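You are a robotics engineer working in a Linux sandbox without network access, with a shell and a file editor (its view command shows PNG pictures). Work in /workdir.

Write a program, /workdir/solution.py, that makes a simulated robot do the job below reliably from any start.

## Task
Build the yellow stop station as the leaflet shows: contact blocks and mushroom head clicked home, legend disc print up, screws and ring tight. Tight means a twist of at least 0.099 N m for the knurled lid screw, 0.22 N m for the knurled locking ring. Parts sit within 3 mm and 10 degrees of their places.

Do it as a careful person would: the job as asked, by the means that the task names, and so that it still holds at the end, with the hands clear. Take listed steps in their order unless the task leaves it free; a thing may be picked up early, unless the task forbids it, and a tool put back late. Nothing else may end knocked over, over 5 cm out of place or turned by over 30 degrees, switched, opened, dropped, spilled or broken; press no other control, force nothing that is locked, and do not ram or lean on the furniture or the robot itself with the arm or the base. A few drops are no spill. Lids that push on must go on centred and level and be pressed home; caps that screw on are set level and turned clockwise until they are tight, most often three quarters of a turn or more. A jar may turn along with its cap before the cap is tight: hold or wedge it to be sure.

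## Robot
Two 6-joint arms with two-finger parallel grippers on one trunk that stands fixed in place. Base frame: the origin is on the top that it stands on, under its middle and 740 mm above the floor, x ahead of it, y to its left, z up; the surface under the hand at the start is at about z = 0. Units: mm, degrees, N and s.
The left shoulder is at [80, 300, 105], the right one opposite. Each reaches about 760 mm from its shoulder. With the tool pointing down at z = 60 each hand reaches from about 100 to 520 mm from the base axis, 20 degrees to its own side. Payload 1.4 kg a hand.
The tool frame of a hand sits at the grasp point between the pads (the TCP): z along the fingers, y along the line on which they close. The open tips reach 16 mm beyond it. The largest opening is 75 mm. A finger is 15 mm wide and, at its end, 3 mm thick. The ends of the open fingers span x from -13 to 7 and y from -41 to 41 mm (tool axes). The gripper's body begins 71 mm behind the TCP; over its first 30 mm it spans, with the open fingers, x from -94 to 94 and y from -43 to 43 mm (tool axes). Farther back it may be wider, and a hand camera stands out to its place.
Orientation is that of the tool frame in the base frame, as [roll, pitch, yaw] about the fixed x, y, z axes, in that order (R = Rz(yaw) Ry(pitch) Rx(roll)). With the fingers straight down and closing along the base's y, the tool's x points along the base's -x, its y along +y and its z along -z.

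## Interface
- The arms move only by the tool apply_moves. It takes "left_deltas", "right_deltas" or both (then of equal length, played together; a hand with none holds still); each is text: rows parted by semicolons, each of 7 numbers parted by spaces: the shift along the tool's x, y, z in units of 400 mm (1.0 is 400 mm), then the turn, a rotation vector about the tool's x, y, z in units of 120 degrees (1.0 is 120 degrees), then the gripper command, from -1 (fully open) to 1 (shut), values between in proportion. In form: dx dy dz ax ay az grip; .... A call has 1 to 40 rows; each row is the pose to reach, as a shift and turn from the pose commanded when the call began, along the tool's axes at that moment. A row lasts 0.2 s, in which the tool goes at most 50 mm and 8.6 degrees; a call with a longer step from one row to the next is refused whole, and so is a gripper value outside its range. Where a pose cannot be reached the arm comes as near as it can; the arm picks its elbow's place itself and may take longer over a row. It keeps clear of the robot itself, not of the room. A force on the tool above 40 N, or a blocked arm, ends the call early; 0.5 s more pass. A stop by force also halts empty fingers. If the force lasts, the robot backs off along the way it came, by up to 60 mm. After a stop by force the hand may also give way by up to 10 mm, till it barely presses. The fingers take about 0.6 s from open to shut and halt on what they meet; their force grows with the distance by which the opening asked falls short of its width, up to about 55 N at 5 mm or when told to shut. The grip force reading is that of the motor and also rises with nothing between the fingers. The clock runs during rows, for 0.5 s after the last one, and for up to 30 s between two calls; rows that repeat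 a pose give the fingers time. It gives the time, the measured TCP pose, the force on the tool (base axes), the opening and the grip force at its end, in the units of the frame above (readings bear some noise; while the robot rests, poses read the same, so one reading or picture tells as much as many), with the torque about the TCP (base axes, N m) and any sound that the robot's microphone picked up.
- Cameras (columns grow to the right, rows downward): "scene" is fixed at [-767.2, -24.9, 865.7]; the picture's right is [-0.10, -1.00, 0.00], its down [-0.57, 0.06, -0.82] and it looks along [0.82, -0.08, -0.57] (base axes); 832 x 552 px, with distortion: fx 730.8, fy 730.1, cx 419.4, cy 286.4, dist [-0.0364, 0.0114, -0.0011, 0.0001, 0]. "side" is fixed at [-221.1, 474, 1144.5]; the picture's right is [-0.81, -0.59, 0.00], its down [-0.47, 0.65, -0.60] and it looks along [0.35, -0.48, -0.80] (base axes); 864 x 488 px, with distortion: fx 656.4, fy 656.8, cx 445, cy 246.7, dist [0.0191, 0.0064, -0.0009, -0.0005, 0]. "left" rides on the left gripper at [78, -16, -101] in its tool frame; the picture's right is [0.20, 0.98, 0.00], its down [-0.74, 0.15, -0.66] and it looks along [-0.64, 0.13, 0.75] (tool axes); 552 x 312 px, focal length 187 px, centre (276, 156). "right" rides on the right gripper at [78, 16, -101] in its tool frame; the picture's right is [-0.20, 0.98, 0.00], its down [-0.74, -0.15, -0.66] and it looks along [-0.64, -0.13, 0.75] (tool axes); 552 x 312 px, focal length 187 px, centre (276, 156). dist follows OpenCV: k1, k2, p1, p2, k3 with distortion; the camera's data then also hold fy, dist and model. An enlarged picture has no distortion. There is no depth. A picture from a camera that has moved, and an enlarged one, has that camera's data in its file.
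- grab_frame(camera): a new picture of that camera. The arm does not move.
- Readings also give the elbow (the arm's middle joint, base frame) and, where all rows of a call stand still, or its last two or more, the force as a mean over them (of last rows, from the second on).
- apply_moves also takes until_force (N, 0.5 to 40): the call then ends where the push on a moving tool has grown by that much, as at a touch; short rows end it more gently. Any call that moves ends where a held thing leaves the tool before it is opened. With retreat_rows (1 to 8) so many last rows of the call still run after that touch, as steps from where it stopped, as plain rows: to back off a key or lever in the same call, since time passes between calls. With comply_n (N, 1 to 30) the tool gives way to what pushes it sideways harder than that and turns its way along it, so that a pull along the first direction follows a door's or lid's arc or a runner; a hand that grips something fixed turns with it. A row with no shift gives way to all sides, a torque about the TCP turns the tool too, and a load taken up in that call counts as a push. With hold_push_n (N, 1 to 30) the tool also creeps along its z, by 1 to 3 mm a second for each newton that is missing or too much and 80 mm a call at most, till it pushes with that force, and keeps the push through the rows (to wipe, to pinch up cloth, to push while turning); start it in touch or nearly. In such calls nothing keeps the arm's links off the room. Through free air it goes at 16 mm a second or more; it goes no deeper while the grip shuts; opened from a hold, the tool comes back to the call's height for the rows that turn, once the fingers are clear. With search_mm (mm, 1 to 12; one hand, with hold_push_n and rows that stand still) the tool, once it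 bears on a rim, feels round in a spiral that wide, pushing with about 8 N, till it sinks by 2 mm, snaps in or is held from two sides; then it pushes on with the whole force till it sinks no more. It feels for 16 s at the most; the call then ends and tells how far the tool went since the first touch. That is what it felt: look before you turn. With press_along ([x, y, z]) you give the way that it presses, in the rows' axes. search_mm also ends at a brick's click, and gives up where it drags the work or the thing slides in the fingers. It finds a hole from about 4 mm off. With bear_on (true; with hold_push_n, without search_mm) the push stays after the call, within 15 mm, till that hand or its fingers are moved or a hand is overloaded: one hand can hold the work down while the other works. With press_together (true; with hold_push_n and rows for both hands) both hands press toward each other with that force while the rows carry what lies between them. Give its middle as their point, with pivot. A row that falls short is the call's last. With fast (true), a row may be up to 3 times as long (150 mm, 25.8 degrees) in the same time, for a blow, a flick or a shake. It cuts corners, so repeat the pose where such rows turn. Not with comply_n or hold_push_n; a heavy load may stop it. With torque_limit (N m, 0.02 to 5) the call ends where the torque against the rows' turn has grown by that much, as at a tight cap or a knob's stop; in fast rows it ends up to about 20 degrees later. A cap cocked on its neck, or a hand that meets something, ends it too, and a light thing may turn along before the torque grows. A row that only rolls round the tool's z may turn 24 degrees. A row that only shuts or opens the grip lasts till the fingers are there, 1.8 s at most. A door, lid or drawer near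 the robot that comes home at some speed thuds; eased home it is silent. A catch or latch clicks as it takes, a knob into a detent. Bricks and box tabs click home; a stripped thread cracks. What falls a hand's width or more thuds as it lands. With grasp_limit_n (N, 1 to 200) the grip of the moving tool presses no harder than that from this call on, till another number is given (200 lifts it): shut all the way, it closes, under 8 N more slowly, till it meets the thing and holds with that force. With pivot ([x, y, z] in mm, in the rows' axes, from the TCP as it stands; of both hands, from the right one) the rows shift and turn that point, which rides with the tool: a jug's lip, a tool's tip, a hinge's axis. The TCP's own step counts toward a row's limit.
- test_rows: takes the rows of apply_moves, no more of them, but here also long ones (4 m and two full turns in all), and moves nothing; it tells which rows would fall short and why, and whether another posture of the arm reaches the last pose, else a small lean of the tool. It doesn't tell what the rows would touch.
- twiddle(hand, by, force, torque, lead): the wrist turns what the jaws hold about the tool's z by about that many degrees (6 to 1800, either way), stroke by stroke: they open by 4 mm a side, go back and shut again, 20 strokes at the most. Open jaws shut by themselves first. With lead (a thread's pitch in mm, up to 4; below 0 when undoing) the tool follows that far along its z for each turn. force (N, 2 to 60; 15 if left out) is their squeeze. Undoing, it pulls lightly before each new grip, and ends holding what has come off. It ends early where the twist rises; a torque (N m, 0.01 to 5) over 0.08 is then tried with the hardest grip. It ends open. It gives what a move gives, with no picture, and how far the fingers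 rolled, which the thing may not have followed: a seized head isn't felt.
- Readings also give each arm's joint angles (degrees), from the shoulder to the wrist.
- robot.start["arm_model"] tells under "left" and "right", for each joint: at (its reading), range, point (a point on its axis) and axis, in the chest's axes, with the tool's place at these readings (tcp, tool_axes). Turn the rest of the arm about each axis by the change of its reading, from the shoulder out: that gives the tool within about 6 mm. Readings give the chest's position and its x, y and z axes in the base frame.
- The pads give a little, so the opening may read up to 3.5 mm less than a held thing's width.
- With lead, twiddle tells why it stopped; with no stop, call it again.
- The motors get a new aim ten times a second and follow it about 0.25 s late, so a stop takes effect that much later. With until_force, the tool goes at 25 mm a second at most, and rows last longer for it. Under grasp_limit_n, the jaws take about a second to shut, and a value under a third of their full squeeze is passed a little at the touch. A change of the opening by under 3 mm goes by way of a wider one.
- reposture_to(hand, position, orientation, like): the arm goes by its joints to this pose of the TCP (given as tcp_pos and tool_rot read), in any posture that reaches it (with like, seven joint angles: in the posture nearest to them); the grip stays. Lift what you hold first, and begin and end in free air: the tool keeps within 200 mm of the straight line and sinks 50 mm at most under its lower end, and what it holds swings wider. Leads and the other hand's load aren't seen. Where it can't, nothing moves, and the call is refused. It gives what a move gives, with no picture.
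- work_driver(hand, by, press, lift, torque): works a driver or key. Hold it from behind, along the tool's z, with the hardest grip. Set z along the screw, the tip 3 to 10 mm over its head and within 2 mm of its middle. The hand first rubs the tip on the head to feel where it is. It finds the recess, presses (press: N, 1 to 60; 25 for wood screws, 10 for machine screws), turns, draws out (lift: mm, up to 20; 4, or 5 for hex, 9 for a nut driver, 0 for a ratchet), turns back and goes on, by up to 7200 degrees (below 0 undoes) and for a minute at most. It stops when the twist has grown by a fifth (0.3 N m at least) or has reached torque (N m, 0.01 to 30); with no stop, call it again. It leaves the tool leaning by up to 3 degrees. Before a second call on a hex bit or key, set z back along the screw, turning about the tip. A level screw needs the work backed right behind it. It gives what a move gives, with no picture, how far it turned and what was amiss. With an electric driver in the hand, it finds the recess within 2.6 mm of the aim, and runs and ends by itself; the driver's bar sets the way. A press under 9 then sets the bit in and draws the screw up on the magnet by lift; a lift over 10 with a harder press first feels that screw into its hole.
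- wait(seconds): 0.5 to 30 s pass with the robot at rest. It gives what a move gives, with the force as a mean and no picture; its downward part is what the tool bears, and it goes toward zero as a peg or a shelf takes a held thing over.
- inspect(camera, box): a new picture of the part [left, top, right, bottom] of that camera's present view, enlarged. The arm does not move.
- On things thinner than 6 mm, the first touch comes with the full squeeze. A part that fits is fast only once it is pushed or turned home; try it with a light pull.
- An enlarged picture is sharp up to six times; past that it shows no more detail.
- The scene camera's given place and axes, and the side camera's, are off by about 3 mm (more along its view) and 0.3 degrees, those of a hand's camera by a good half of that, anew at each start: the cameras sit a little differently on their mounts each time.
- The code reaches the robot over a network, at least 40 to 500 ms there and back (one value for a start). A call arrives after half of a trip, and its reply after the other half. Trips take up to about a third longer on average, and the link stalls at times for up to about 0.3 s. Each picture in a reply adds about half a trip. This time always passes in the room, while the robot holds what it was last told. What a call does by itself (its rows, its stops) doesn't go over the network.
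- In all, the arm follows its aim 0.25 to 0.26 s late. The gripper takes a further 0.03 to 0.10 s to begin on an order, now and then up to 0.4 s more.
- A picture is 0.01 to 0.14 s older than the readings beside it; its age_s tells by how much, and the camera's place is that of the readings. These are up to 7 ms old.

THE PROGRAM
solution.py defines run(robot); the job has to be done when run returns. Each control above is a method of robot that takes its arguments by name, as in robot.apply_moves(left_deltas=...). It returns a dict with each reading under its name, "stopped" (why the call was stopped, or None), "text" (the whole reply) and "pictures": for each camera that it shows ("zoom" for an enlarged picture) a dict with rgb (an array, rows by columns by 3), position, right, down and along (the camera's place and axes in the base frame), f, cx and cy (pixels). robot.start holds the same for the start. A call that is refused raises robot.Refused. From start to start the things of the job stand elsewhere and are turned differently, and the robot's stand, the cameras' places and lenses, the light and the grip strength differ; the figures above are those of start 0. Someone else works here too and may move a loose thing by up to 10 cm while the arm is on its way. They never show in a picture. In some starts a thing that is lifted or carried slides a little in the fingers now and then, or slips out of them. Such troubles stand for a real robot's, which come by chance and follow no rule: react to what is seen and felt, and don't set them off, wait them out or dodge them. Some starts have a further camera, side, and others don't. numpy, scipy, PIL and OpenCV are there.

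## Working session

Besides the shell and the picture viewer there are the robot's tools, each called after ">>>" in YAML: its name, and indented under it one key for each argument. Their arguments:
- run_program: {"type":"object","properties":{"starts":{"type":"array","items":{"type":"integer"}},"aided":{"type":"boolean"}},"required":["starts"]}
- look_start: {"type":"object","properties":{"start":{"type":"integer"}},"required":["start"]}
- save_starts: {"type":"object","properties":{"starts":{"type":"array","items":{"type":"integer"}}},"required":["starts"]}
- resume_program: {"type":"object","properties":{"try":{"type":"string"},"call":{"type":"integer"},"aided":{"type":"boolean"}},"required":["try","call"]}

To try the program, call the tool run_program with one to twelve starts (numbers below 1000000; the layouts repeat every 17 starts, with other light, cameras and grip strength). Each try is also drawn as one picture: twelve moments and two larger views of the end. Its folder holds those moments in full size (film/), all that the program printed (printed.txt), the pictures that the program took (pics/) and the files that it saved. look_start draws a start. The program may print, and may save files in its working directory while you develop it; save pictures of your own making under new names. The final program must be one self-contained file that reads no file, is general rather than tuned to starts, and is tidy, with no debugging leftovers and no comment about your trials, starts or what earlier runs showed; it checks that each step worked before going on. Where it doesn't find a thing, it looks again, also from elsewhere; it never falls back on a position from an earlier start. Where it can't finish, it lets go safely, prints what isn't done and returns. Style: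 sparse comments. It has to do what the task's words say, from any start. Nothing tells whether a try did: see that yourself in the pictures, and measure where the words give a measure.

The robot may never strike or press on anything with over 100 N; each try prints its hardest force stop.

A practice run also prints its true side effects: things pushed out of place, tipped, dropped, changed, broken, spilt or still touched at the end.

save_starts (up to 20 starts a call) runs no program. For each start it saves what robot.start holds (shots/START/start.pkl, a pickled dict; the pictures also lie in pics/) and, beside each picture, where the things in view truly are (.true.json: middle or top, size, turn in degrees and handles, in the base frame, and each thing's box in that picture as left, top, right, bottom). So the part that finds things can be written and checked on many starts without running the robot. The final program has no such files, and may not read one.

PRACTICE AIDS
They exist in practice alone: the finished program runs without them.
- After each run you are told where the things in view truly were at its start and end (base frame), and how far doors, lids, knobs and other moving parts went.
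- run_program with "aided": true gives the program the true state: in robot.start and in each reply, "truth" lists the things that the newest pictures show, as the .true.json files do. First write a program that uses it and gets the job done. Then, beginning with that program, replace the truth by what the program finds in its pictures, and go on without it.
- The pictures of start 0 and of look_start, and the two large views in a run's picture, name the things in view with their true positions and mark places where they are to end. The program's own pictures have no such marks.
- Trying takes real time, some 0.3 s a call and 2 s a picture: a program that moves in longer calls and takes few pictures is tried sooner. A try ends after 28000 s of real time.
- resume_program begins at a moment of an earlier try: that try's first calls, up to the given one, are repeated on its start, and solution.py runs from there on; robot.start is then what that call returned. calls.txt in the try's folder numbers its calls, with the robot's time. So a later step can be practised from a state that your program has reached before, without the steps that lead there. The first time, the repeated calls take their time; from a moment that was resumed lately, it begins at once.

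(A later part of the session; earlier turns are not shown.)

```bash
cd /workdir && sed -n 1,760p solution.py
```

```text
"""Assembles the stop station: contact blocks, grommets, lid, screws, legend disc, ring and mushroom head.

Parts are located by fitting their outlines to pictures. Every fit also refines one Kalman filter that holds the
parts' poses together with the errors of the arms and cameras. Units are mm, degrees and N.
"""
import collections
import contextlib
import functools
import itertools
import re

import cv2
import numpy as np
from scipy.spatial import ConvexHull
from scipy.spatial.transform import Rotation

# ---------------------------------------------------------------------------------------------- geometry

inv, norm = np.linalg.inv, np.linalg.norm


def turn(axis, degrees):
    a, i = np.radians(degrees), "xyz".index(axis)
    j, k = (i + 1) % 3, (i + 2) % 3
    M = np.zeros(np.shape(a) + (4, 4))
    M[..., i, i] = M[..., 3, 3] = 1
    M[..., j, j] = M[..., k, k] = np.cos(a)
    M[..., k, j], M[..., j, k] = np.sin(a), -np.sin(a)
    return M


def shift(x=0.0, y=0.0, z=0.0):
    M = np.tile(np.eye(4), np.broadcast(x, y, z).shape + (1, 1))
    M[..., 0, 3], M[..., 1, 3], M[..., 2, 3] = x, y, z
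    return M


def frame(axes, origin):
    return np.r_[np.c_[axes, origin], [[0, 0, 0, 1]]]


def twist(x):
    return frame(Rotation.from_rotvec(x[3:], degrees=True).as_matrix(), x[:3])


def untwist(M):
    return np.r_[M[:3, 3], Rotation.from_matrix(M[:3, :3]).as_rotvec(degrees=True)]


def adjoint(M):
    A = np.kron(np.eye(2), M[:3, :3])
    A[:3, 3:] = np.radians(np.cross(M[:3, 3], M[:3, :3].T).T)
    return A


def move(M, points):
    return np.asarray(points) @ np.swapaxes(M[..., :3, :3], -1, -2) + M[..., None, :3, 3]


def blend(a, b, share):
    return a @ twist(share * untwist(inv(a) @ b))


def spread(pose, across, up, tilt, yaw):
    """Covariance, in a pose's own axes, of errors that are given about the vertical."""
    R = np.kron(np.eye(2), pose[:3, :3])
    return R.T @ np.diag(np.square([across, across, up, tilt, tilt, yaw])) @ R


SHOULDER = {"left": np.array([60.0, 300, 105]), "right": np.array([60.0, -300, 105])}
LOWEST, HIGHEST = np.array([-148.0, -88, 20, -88, 2, -118]), np.array([148.0, 118, 175, 88, 178, 118])
JOINT_AXES = np.array([[0, 0, 1], [0, 1, 0], [0, 1, 0], [0, 1, 0], [0, 0, -1], [1, 0, 0]])
FLANGE = turn("y", 90) @ shift(44, 0, 166.2)


def links(side, q):
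    """The frames of the six joints and of the tool."""
    q = np.moveaxis(q, -1, 0)
    steps = [shift(*SHOULDER[side]) @ turn("z", q[0]), shift(20) @ turn("y", q[1]),
             shift(z=264) @ turn("y", q[2] - 90), shift(245, 0, 60) @ turn("y", q[3]),
             shift(74) @ turn("z", 90 - q[4]), turn("x", q[5]), FLANGE]
    return np.stack(list(itertools.accumulate(steps, np.matmul)), -3)


def forward(side, q):
    return links(side, q)[..., 6, :, :]


def inverse(side, pose):
    """Joint angles for tool poses; nan where they are out of reach."""
    wrist = pose @ inv(FLANGE)
    x, y, z = np.moveaxis(wrist[..., :3, 3] - SHOULDER[side], -1, 0)
    swing = np.degrees(np.arctan2(y, x))
    L = turn("z", -swing) @ wrist
    aside = np.degrees(np.arcsin(np.clip(L[..., 1, 0], -1, 1)))
    pitch = (np.degrees(np.arctan2(-L[..., 2, 0], L[..., 0, 0])) + 90) % 360 - 90
    roll = np.degrees(np.arctan2(-L[..., 1, 2], L[..., 1, 1]))
    out, up = np.hypot(x, y) - 20 - 74 * np.cos(np.radians(pitch)), z + 74 * np.sin(np.radians(pitch))
    span, fore = np.hypot(out, up), np.hypot(245, 60)
    span = np.where(span < 265 + fore, np.minimum(span, 263.999 + fore), span)  # readings are noisy
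    with np.errstate(invalid="ignore"):
        shoulder = np.degrees(np.arctan2(out, up) - np.arccos((span**2 + 264**2 - fore**2) / (2 * span * 264)))
        elbow = 180 - np.degrees(np.arccos((264**2 + fore**2 - span**2) / (2 * 264 * fore)) - np.arctan2(60, 245))
    return np.stack([swing, shoulder, elbow, pitch + 90 - shoulder - elbow, 90 - aside, roll], -1)


def jacobian(side, q, pose):
    """How a frame carried by the tool shifts and turns, in its own axes, per degree of each joint."""
    return np.stack([adjoint(inv(pose) @ F)[:, 3:] @ a for F, a in zip(links(side, q), JOINT_AXES)], 1)


# ---------------------------------------------------------------------------------------------- shapes

COLOURS = dict(table=(120, 138, 155), black=(20, 20, 20), white=(165, 160, 150), steel=(125, 121, 118),
               red=(160, 28, 28), green=(20, 95, 50), yellow=(200, 135, 2), brass=(130, 90, 15), rubber=(66, 66, 67),
               lemon=(170, 150, 10), finger=(45, 45, 45), grey=(95, 95, 98), hole=(25, 18, 8), shade=(70, 68, 64),
               unknown=(0, 0, 0))
MATERIAL = {name: i for i, name in enumerate(COLOURS)}


class Solid:
    """The convex hull of some points. weight and crease tell how far its outline and its folds can be trusted."""

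    def __init__(self, points, material, weight=1.0, crease=0.0):
        self.points = np.array(points, float).reshape(-1, 3)
        self.material, self.weight, self.crease = material, weight, crease
        hull = ConvexHull(self.points)
        planes, face = np.unique(hull.equations.round(5) + 0.0, axis=0, return_inverse=True)
        self.normals, self.offsets, face = planes[:, :3], -planes[:, 3], face.ravel()
        edges = np.concatenate([np.c_[hull.simplices[:, k - 1], hull.simplices[:, k - 2], face,
                                      face[hull.neighbors[:, k]]] for k in range(3)])
        self.edges = edges[edges[:, 2] < edges[:, 3]]

    def moved(self, pose, weight=1.0):
        return Solid(move(pose, self.points), self.material, self.weight * weight, self.crease)


def outline_at(z, x0, x1, y0, y1, cut=0.0):
    corners = itertools.product(((x0, 1), (x1, -1)), ((y0, 1), (y1, -1)))
    return [p for (x, i), (y, j) in corners for p in ((x + i * cut, y, z), (x, y + j * cut, z))]


def box(x0, x1, y0, y1, z0, z1, material, cut=0.0, **trust):
    return Solid([outline_at(z, x0, x1, y0, y1, cut) for z in (z0, z1)], material, **trust)


def lathe(profile, material, at=np.eye(4), sides=24, **trust):
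    a, grow = np.arange(sides) * 2 * np.pi / sides, 1 + (np.pi / sides)**2 / 3
    rings = [np.c_[grow * r * np.cos(a), grow * r * np.sin(a), np.full(sides, z)] for r, z in profile]
    return Solid(move(at, rings), material, **trust)


def cylinder(radius, z0, z1, material, at=np.eye(4), sides=24, **trust):
    return lathe([(radius, z0), (radius, z1)], material, at, sides, **trust)


class Model:
    def __init__(self, solids):
        self.solids = solids
        first = np.cumsum([(0, 0)] + [(len(s.points), len(s.normals)) for s in solids], 0)
        self.points, self.firsts = np.concatenate([s.points for s in solids]), first[1:-1, 0]
        self.normals = np.concatenate([s.normals for s in solids])
        self.offsets = np.concatenate([s.offsets for s in solids])
        self.edges = np.concatenate([s.edges + k.repeat(2) for s, k in zip(solids, first)])
        self.owner = np.repeat(np.arange(len(solids)), [len(s.edges) for s in solids])
        self.centres = np.array([s.points.mean(0) for s in solids])
        self.radii = np.array([norm(s.points - c, axis=1).max() for s, c in zip(solids, self.centres)])
        self.material = np.array([MATERIAL[s.material] for s in solids])
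        self.weight, self.crease = np.array([(s.weight, s.crease) for s in solids]).T
        self.sharp = np.repeat(self.weight > 0, [len(s.points) for s in solids])
        self.middle = (self.points[self.sharp].min(0) + self.points[self.sharp].max(0)) / 2
        self.size = norm(self.points - self.middle, axis=1).max()

    def cast(self, pose, rays):
        """Depth, solid and face normal that each camera ray meets first."""
        eye, ways = inv(pose)[:3, 3], np.asarray(rays) @ pose[:3, :3]
        depth, solid, normal = np.full(len(rays), np.inf), np.full(len(rays), -1), np.zeros((len(rays), 3))
        centres = self.centres - eye
        near = (centres**2).sum(1) - (ways @ centres.T)**2 / (ways**2).sum(1)[:, None] < self.radii**2
        for i in np.flatnonzero(near.any(0)):
            s, k = self.solids[i], np.flatnonzero(near[:, i])
            slope = ways[k] @ s.normals.T
            t = (s.offsets - s.normals @ eye) / np.where(slope == 0, 1e-12, slope)
            entries = np.where(slope < 0, t, -np.inf)
            entry = entries.max(1)
            hit = (entry > 0) & (entry < np.where(slope >= 0, t, np.inf).min(1)) & (entry < depth[k] - 1e-4)
            depth[k[hit]], solid[k[hit]], normal[k[hit]] = entry[hit], i, s.normals[entries.argmax(1)[hit]]
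        return depth, solid, normal


def base_solids():
    solids = [box(-70, 70, -60, 60, 0, 10, "steel", 6, weight=0), box(-36, 36, -35, 35, 10, 13.2, "black", weight=0)]
    ribs = [((-26.3, 26.3, 17.2, 20.25), (-27.2, 27.2, 18.5, 21.15)),
            ((23.15, 26.3, -20.25, 20.25), (24.45, 27.2, -21.15, 21.15)),
            ((6.15, 10.85, -19.2, 19.2), (7.45, 9.55, -18.2, 18.2))]
    for foot, top in ribs:
        solids += [box(*foot, 13.2, 18.8, "shade", weight=0.3),
                   Solid([outline_at(18.8, *foot), outline_at(20, *top)], "white")]
    solids += [box(-37, 37, 33.2, 36, 10, 42, "black"), box(34.2, 37, -8.3, 8.3, 10, 24, "black")]
    for s in (1, -1):
        solids += [box(34.2, 37, s * 8.3, s * 33.2, 10, 42, "black"),
                   lathe([(5.1, 13), (5.1, 46.5), (4.2, 47.3)], "black", shift(28, s * 27), 12)]
    return solids + [s.moved(turn("z", 180)) for s in solids[2:]]


def block_solids(colour):
    body = [outline_at(z, b - 5.97, 5.97 - b, b - 16.92, 16.92 - b) for z, b in ((0, 0), (38.2, 0), (39.7, 1.2))]
    return [Solid(body, colour), box(-2.55, 2.55, -4, 4, 39.7, 43, "white")] + [
        cylinder(2.9, 39.7, 40.2, "steel", shift(y=y), 12, weight=0.5) for y in (11.5, -11.5)]


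def grommet_solids():
    boss = shift(z=9.8) @ turn("y", 90)
    half = [box(1.9, 4.9, -10.5, 10.5, 0, 18.8, "rubber", crease=0.4),
            lathe([(6, 4.9), (6, 6.75), (5.6, 7.55)], "rubber", boss, 16), cylinder(2.8, 6.5, 7.56, "black", boss, 12)]
    return [box(-1.9, 1.9, -7.7, 7.7, 1.9, 18.8, "rubber", crease=0.4)] + half + [s.moved(turn("z", 180)) for s in half]


def lid_solids():
    return [box(-36.85, 36.85, -35.85, 35.85, 0, 34.2, "yellow", 1.65),
            lathe([(10.1, 34.2), (10.1, 47.3), (9.2, 48.7)], "black"),
            lathe([(5, 48.7), (5, 58.5), (4.1, 59.5)], "white", sides=16)] + [
        cylinder(2, 33, 34.21, "hole", shift(s * 28, s * 27), 12, weight=1.2) for s in (1, -1)]


def screw_solids():
    return [cylinder(7.75, 0, 13.8, "brass"), cylinder(1.76, -33.6, 0, "brass", sides=12)]


def disc_solids():
    return [cylinder(28.35, 0, 1.9, "lemon", sides=40), cylinder(11.3, 1, 1.91, "unknown", sides=32, weight=0.5)]


def ring_solids():
    return [cylinder(15.75, 0, 10, "table", sides=32, crease=0.3), cylinder(15.75, 10, 10.05, "steel", sides=32),
            cylinder(11.4, 9, 10.06, "unknown", sides=32, weight=0.25)]


def head_solids():
    return [lathe([(18.7, 10.1), (19.05, 10.9), (19.05, 18), (15, 21.5)], "red", sides=32),
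            cylinder(11.2, 0, 10.1, "red")]


def holder_solids():
    return [box(-80, 80, -20, 20, 0, 18, "grey", 4, crease=0.5)] + [
        cylinder(2.6, 17, 18.01, "black", shift(x), 12) for x in (-65, -25)]


@functools.lru_cache(8)
def finger_model(gap):
    sections = [[(6, 0, 12.3), (6.1, 2.75, 12.3), (-6.1, 1.5, 12.3), (-6.1, 0, 12.3)],
                [(6, 0.65, -13.6), (5.95, 7.4, -13.6), (-28, 3.6, -13.6), (-28, 0.6, -13.6)],
                [(6, 3.7, -55), (6.5, 24.2, -55), (-73, 11, -55), (-73, 5, -55)]]
    sections = np.array(sections) + [0, gap / 2, 0]
    fingers = [Solid(sections[k:k + 2] * [1, s, 1], "finger") for k in (0, 1) for s in (1, -1)]
    return Model(fingers + [box(-94, 10, -62, 62, -95, -55, "finger", weight=0)])


# ---------------------------------------------------------------------------------------------- outline fitting


def features(rgb):
    """Log brightness and two colour opponents, which shadows leave nearly unchanged."""
    r, g, b = np.moveaxis(np.asarray(rgb, np.float32), -1, 0)
    total = r + g + b + 60
    return np.stack([np.log(0.3 * r + 0.59 * g + 0.11 * b + 15), 4 * (r - g) / total, 2 * (r + g - 2 * b) / total], -1)


def expected_contrasts():
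    f = features(list(COLOURS.values()))
    steps = f[:, None] - f[None]
    steps[..., 0] = np.sign(steps[..., 0]) * np.maximum(abs(steps[..., 0]) - 0.3, 0)
    return steps


CONTRAST = expected_contrasts()


def picture_pose(picture):
    axes = Rotation.from_matrix(np.c_[picture["right"], picture["down"], picture["along"]]).as_matrix()
    return frame(axes, picture["position"])


class View:
    def __init__(self, picture):
        self.rgb, self.focal = picture["rgb"], picture["f"]
        self.centre, self.size = np.array([picture["cx"], picture["cy"]]) - 0.5, np.array(self.rgb.shape[1::-1])
        self.colours = cv2.GaussianBlur(np.float32(self.rgb), (0, 0), 0.7)
        self.features = features(self.colours)

    def project(self, points):
        return points[..., :2] / np.maximum(points[..., 2:], 1) * self.focal + self.centre

    def rays(self, pixels):
        return np.c_[(np.asarray(pixels) - self.centre) / self.focal, np.ones(len(pixels))]

    def sample(self, pixels):
        u, v = np.moveaxis(pixels.astype(np.float32), -1, 0)
        return cv2.remap(self.colours, u, v, cv2.INTER_LINEAR, borderMode=cv2.BORDER_REPLICATE)

    def sample_at(self, points, image, outside):
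        """An image's values where a table of points appears."""
        u, v = np.moveaxis(np.clip(self.project(points), -9, 9999).astype(np.float32), -1, 0)
        return cv2.remap(image, u, v, cv2.INTER_LINEAR, borderValue=(outside,) * 4)


class Outline:
    """Points on the edges of a model that a view should show, each with the contrast to expect there."""

    def __init__(self, view, model, pose, others, spacing):
        self.view, edges, owner = view, model.edges, model.owner
        facing = model.normals @ inv(pose)[:3, 3] > model.offsets
        a, b = facing[edges[:, 2]], facing[edges[:, 3]]
        sharp = (model.normals[edges[:, 2]] * model.normals[edges[:, 3]]).sum(1) < 0.6
        corners = move(pose, model.points)
        e = np.flatnonzero(((a != b) | (a & b & sharp & (model.crease[owner] > 0))) & (model.weight[owner] > 0)
                           & (corners[edges[:, :2], 2].min(1) > 20))
        along = view.project(corners[edges[e, 1]]) - view.project(corners[edges[e, 0]])
        length = np.minimum(norm(along, axis=1), 2000) + 1e-9
        marks = np.arange(spacing / 2, length.sum(), spacing)
        k = np.searchsorted(np.cumsum(length), marks)
        rest, e = ((np.cumsum(length)[k] - marks) / length[k])[:, None], e[k]
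        points, solid = model.points[edges[e, 0]] * rest + model.points[edges[e, 1]] * (1 - rest), owner[e]
        pixels, normals = view.project(move(pose, points)), along[k, ::-1] * [1, -1] / norm(along[k], axis=1)[:, None]
        normals *= np.sign(((pixels - view.project(move(pose, model.centres))[solid]) * normals).sum(1))[:, None]
< truncated lines 326-445 >
...n over all unknown offsets and twists."""

    def __init__(self):
        self.mean, self.covariance = np.zeros(0), np.zeros((0, 0))

    def add(self, sigmas):
        index = len(self.mean) + np.arange(len(sigmas))
        self.mean, self.covariance = np.pad(self.mean, (0, len(sigmas))), np.pad(self.covariance, (0, len(sigmas)))
        self.covariance[index, index] = np.square(sigmas)
        return index

    def fade(self, index, keep, covariance):
        self.mean[index] *= keep
        self.covariance[index] *= keep
        self.covariance[:, index] *= keep
        self.covariance[np.ix_(index, index)] += (1 - keep**2) * covariance

    def widen(self, index, covariance):
        self.covariance[np.ix_(index, index)] += covariance

    def matrix(self, terms):
        J = np.zeros((6, len(self.mean)))
        for index, block in terms:
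            J[:, index] += block
        return J

    def predict(self, terms):
        J = self.matrix(terms)
        return J @ self.covariance @ J.T + 1e-4 * np.eye(6)

    def observe(self, row, miss, sigma):
        pull = self.covariance @ row
        self.mean += pull * miss / (row @ pull + sigma**2)
        self.covariance -= np.outer(pull, pull) / (row @ pull + sigma**2)

    def update(self, terms, fit):
        before = self.predict(terms)
        gain = self.covariance @ self.matrix(terms).T @ inv(before)
        self.mean += gain @ untwist(inv(fit.guess) @ fit.pose)
        self.covariance -= gain @ (before - fit.covariance) @ gain.T
        self.covariance = (self.covariance + self.covariance.T) / 2


def between_pads(local, sigmas):
    """Covariance, in a held part's own axes, of errors that are given about the pads."""
    A = adjoint(inv(local) @ PADS)
    return A @ np.diag(np.square(sigmas)) @ A.T


class Thing:
    """lost: its pose, if it has one, is only where it was last. fallen: it may lie any way up.
    askew: it doesn't rest squarely on the table."""

    def __init__(self, belief, kind):
        self.belief, self.kind, self.model, self.bodies = belief, kind, kind.model, kind.bodies
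        self.index, self.anchor, self.hand = belief.add(np.zeros(6)), None, None
        self.free = np.outer(*[[1, 1, 1, 1, 1, not kind.round]] * 2)
        self.lost, self.fallen, self.askew = True, False, False

    def put(self, pose, covariance, hand=None, askew=False):
        self.anchor, self.hand, self.lost, self.askew = pose, hand, False, askew
        self.belief.fade(self.index, 0, covariance * self.free)

    def loosen(self, covariance):
        self.belief.widen(self.index, covariance * self.free)

    def lose(self, fallen=False):
        self.anchor, self.hand, self.lost = self.pose, None, True
        self.fallen |= fallen

    @property
    def leeway(self):
        """How it may have shifted unseen."""
        if self.hand:
            return self.free * between_pads(self.local, [2.5, 0.4, 2.5, 1.5, 7, 1.5])
        return self.free * (spread(self.pose, 3, 3, 8, 8) if self.askew else spread(self.pose, 4, 0.1, 0.1, 6))

    @property
    def local(self):
        """The pose in the hand that holds it, else in the base frame."""
        self.anchor = self.anchor @ twist(self.belief.mean[self.index])
        self.belief.mean[self.index] = 0
        return self.anchor

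    @property
    def pose(self):
        return self.hand.pose @ self.local if self.hand else self.local

    @property
    def middle(self):
        return move(self.pose, [self.model.middle])[0]


class Camera:
    """A fixed camera. Its true pose is the given one times a small unknown twist."""

    def __init__(self, world, name, sigmas=(3, 3, 8, 0.3, 0.3, 0.3)):
        self.world, self.belief, self.name = world, world.belief, name
        picture = world.robot.start["pictures"][name]
        self.given, self.whole, self.mount = picture_pose(picture), View(picture), self.belief.add(sigmas)
        self.tone = None

    @property
    def eye(self):
        return self.given @ twist(self.belief.mean[self.mount])

    def terms(self, pose, hand=None):
        """How the unknowns act on where a thing at this pose appears."""
        return [(self.mount, -adjoint(inv(pose) @ self.eye))]

    def shoot(self, low=0, high=1e4):
        """A picture enlarged on a box of pixels."""
        size = self.whole.size
        span = size * np.clip(((high - low) / size).max(), 1 / 6, 1)
        corner = np.clip((low + high - span) / 2, 0, size - span)
        reply = self.world.robot.inspect(camera=self.name, box=[int(round(v)) for v in (*corner, *(corner + span))])
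        return View(reply["pictures"]["zoom"])

    def shoot_at(self, points, border):
        X = move(inv(self.eye), points)
        pixels, border = self.whole.project(X), border * self.whole.focal / max(X[:, 2].mean(), 50) + 4
        return self.shoot(np.maximum(pixels.min(0) - border, 0), np.minimum(pixels.max(0) + border, self.whole.size))

    def doubt(self, thing):
        """By how many mm a thing may appear beside where it is expected."""
        spread = self.belief.predict(self.terms(thing.pose, thing.hand) + [(thing.index, np.eye(6))])[:3, :3]
        ray = inv(thing.pose)[:3] @ self.eye[:, 3]
        return np.sqrt(np.trace(spread) - ray @ spread @ ray / (ray @ ray))

    def around(self, *things):
        """Models and poses in the view of all but these things."""
        others = [(t.model, t.pose) for t in self.world.known() if t not in things]
        others += [(finger_model(arm.gap), arm.pose) for arm in self.world.arms]
        return [(model, inv(self.eye) @ pose) for model, pose in others]

    def behind(self, point, *things):
        """Where the ray through a point first meets the table or a thing other than these, and the material there."""
        eye = self.eye
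        ray = move(inv(eye), [point])
        hits = [(eye[2, 3] / (eye[2, 3] - point[2]), "table")]
        for model, pose in self.around(*things):
            depth, solid, _ = model.cast(pose, ray)
            hits.append((depth[0], model.solids[solid[0]].material))
        depth, material = min(hits)
        return move(eye, depth * ray)[0], material

    def loosen(self):
        """Allows for a larger error in where the camera is."""

    def measure(self, view, thing, start=None):
        """Fits the thing in the view, allowing that it has shifted, and updates the belief if it is there."""
        terms, strict = self.terms(thing.pose, thing.hand) + [(thing.index, np.eye(6))], self.belief.covariance.copy()
        guess, others = inv(self.eye) @ thing.pose, self.around(thing)
        start, blur = None if start is None else inv(self.eye) @ start, 0.8 if thing.hand else 0.2
        fit = first = Fit(view, thing.model, guess, self.belief.predict(terms), others, start, blur)
        if thing.hand and fit.length < 15:
            return True  # it is out of sight behind the work
        if fit.support < 0.8 or fit.surprise > 4:
            thing.loosen(thing.leeway)
            if not thing.hand:
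                self.loosen()
            starts = [start] + list(fit.pose @ ONE_SLOT_OFF) * (thing is self.world.station and fit.support < 0.72)
            loose = max((Fit(view, thing.model, guess, self.belief.predict(terms), others, pose, blur)
                         for pose in starts), key=lambda fit: fit.support)
            if loose.support > fit.support + (-0.02 if fit.surprise > 4 else 0.15 if thing.hand else 0.07):
                fit = loose
        lenience = (fit is first) * (0.28 if thing.hand else 0.12) + 0.04 * min(self.world.setbacks, 3)
        good = fit.support > thing.kind.least * (1 - lenience) and fit.surprise < 6
        if fit is first or not good:
            self.belief.covariance = strict
        if good:
            self.belief.update(terms, fit)
        return good

    def view_of(self, *things, border=8.0):
        return self.shoot_at(np.concatenate([move(t.pose, t.model.points[t.model.sharp]) for t in things]), border)

    def best_of(self, view, thing, poses, covariance, handicaps=0.0):
        """Of the fits from several poses the best one, as its support and its pose."""
        others = self.around(thing)
        fits = [Fit(view, thing.model, seen, covariance, others, seen) for seen in inv(self.eye) @ np.array(poses)]
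        fit = fits[np.argmax(np.array([fit.support for fit in fits]) - handicaps)]
        return fit.support, self.eye @ fit.pose


# ---------------------------------------------------------------------------------------------- the arms

SLACK = np.array([0.33, 0.5, 0.62, 0.47, 0.48, 0.42])  # how far friction lets each joint lag its command
STIFFNESS = np.radians([80, 80, 80, 10, 10, 10])  # N m a degree
ROCK = SLACK * [1, 1, -1, 1, 1, 1]
DRIFT = np.diag(np.square([0.7, 0.7, 0.7, 0.18, 0.18, 0.18]))  # what the arm's model leaves unexplained
PLAY = np.square([[0.12]])


def eased(length):
    """Shares of a way, one a row, that start and end gently and never step more than 1 / length."""
    rows = int(np.ceil(length + 1.5 * np.sqrt(min(length, 4)) + 0.2))
    speed = np.minimum(np.minimum(np.arange(1, rows + 1), np.arange(rows, 0, -1)), 3.0)
    return np.cumsum(speed) / speed.sum()


class Arm(Camera):
    """An arm with its hand camera. Poses are true ones; joint angles are those that the motors read."""

    def __init__(self, world, side):
        super().__init__(world, side, (1.7, 1.7, 5, 0.2, 0.2, 0.2))
        self.offsets, self.stand = self.belief.add([1.5, 1.2, 1.5, 2.5, 2.5, 3.5]), self.belief.add([10, 8, 7])
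        self.sag, self.play, self.drift = self.belief.add([0.2]), self.belief.add([0.12]), self.belief.add(np.zeros(6))
        self.belief.fade(self.drift, 0, DRIFT)
        self.joints, self.grip, self.load, self.chances = None, -1.0, None, 0
        self.met = self.clicked = False
        self.barred = []  # postures that proved hard to get to
        self.read(world.robot.start)
        self.command, self.parked = forward(side, self.joints), self.joints
        self.bracket = inv(self.command) @ self.given

    def read(self, reply):
        self.reply = reply
        axes = Rotation.from_euler("xyz", reply[self.name + "_tool_rot"], degrees=True).as_matrix()
        joints = inverse(self.name, frame(axes, reply[self.name + "_tcp_pos"]))
        if self.joints is not None:
            self.belief.fade(self.drift, np.exp(-abs(joints - self.joints).sum() / 60 - 0.02), DRIFT)
            self.belief.fade(self.play, 0.3, PLAY)
        self.joints, self.gap = joints, reply[self.name + "_finger_gap"]

    def errors(self, q):
        x = self.belief.mean
        return x[self.offsets] + x[self.play] * np.eye(6)[0] + x[self.sag] * self.lever(q)

    @staticmethod
    def lever(q):
        return np.sin(np.radians(q[..., 1:2])) * 2 * np.eye(6)[1]

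    @property
    def cargo(self):
        """Points all over the held part, in the tool frame."""
        return move(self.load.local, self.load.kind.balls) if self.load else ()

    def pose_at(self, q):
        x = self.belief.mean
        return shift(*x[self.stand]) @ forward(self.name, q + self.errors(q)) @ twist(x[self.drift])

    def joints_for(self, pose):
        x = self.belief.mean
        q = inverse(self.name, shift(*-x[self.stand]) @ pose @ inv(twist(x[self.drift])))
        return q - self.errors(q)

    @property
    def pose(self):
        return self.pose_at(self.joints)

    @property
    def eye(self):
        return self.pose @ self.bracket @ twist(self.belief.mean[self.mount])

    def terms(self, pose, hand=None):
        if hand is self:
            return super().terms(pose)
        J = -jacobian(self.name, self.joints + self.errors(self.joints),
                      shift(*-self.belief.mean[self.stand]) @ pose)
        return super().terms(pose) + [
            (self.offsets, J), (self.play, J[:, :1]), (self.sag, J @ self.lever(self.joints)[:, None]),
            (self.stand, -np.eye(6, 3) @ pose[:3, :3].T), (self.drift, -adjoint(inv(pose) @ self.pose))]

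    def loosen(self):
        self.belief.widen(self.drift, 10 * DRIFT)

    def find_fingers(self):
        """Measures how the camera sits on the hand."""
        model, terms = finger_model(self.gap), self.terms(self.pose, self)
        view = self.shoot_at(move(self.pose, [(6, s * self.gap / 2, z) for s in (1, -1) for z in (12, -25)]), 12)
        fit = Fit(view, model, inv(self.eye) @ self.pose, self.belief.predict(terms))
        if fit.support > 0.7:
            self.belief.update(terms, fit)
        return fit.support > 0.7

    def send(self, path, **options):
        """Commands joint angles, one set a row. Tells whether all rows were played."""
        if np.isnan(path).any():
            raise Trouble("a pose is out of reach")
        robot, gap = self.world.robot, untwist(inv(self.command) @ forward(self.name, path[0]))
        lead_in = int(max(norm(gap[:3]) / 40, norm(gap[3:]) / 7.5) / (3 if options.get("fast") else 1))
        path = np.r_[np.linspace(self.commanded, path[0], lead_in + 2)[1:-1], path]
        for k in range(0, len(path), 40):
            poses = forward(self.name, path[k:k + 40])
            rows = [np.r_[untwist(inv(self.command) @ M) / np.repeat([400, 120], 3), self.grip] for M in poses]
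            text = ";".join(" ".join(f"{v:.6f}" for v in row) for row in rows)
            try:
                self.read(robot.apply_moves(**{self.name + "_deltas": text}, **options))
            except robot.Refused as refusal:
                raise Trouble(f"a move was refused: {refusal}") from refusal
            text = self.reply["text"]
            self.clicked |= bool(re.search(r"heard:.*(snap|click)", text))
            self.world.popped |= bool(re.search(r"heard:.*pop", text))
            self.barred += [self.joints] * ("would meet" in text)
            played = not self.reply["stopped"] and "out of reach" not in text
            self.command = poses[-1] if played else forward(self.name, self.joints)
            if self.load and (self.gap < 1 or "left the tool" in text):
                thing, self.load = self.load, None
                thing.lose(fallen=True)
                raise Trouble(f"the {thing.kind.name} slipped out of the fingers")
            if not played:
                return False
        return True

    @property
    def commanded(self):
        return inverse(self.name, self.command)

    def rows_along(self, path, speed=1.0):
        """Rows along densely spaced joint angles, each joint commanded ahead by its friction."""
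        poses = forward(self.name, path)
        steps = np.maximum(norm(np.diff(poses[:, :3, 3], axis=0), axis=1) / 38,
                           norm(np.diff(poses[:, :3, :3], axis=0), axis=(1, 2)) / 0.15)
        way = np.r_[0, np.cumsum(np.maximum(steps, abs(np.diff(path, axis=0)).max(1) / 9) / speed + 1e-9)]
        rows = np.stack([np.interp(eased(way[-1]) * way[-1], way, angles) for angles in path.T], 1)
```

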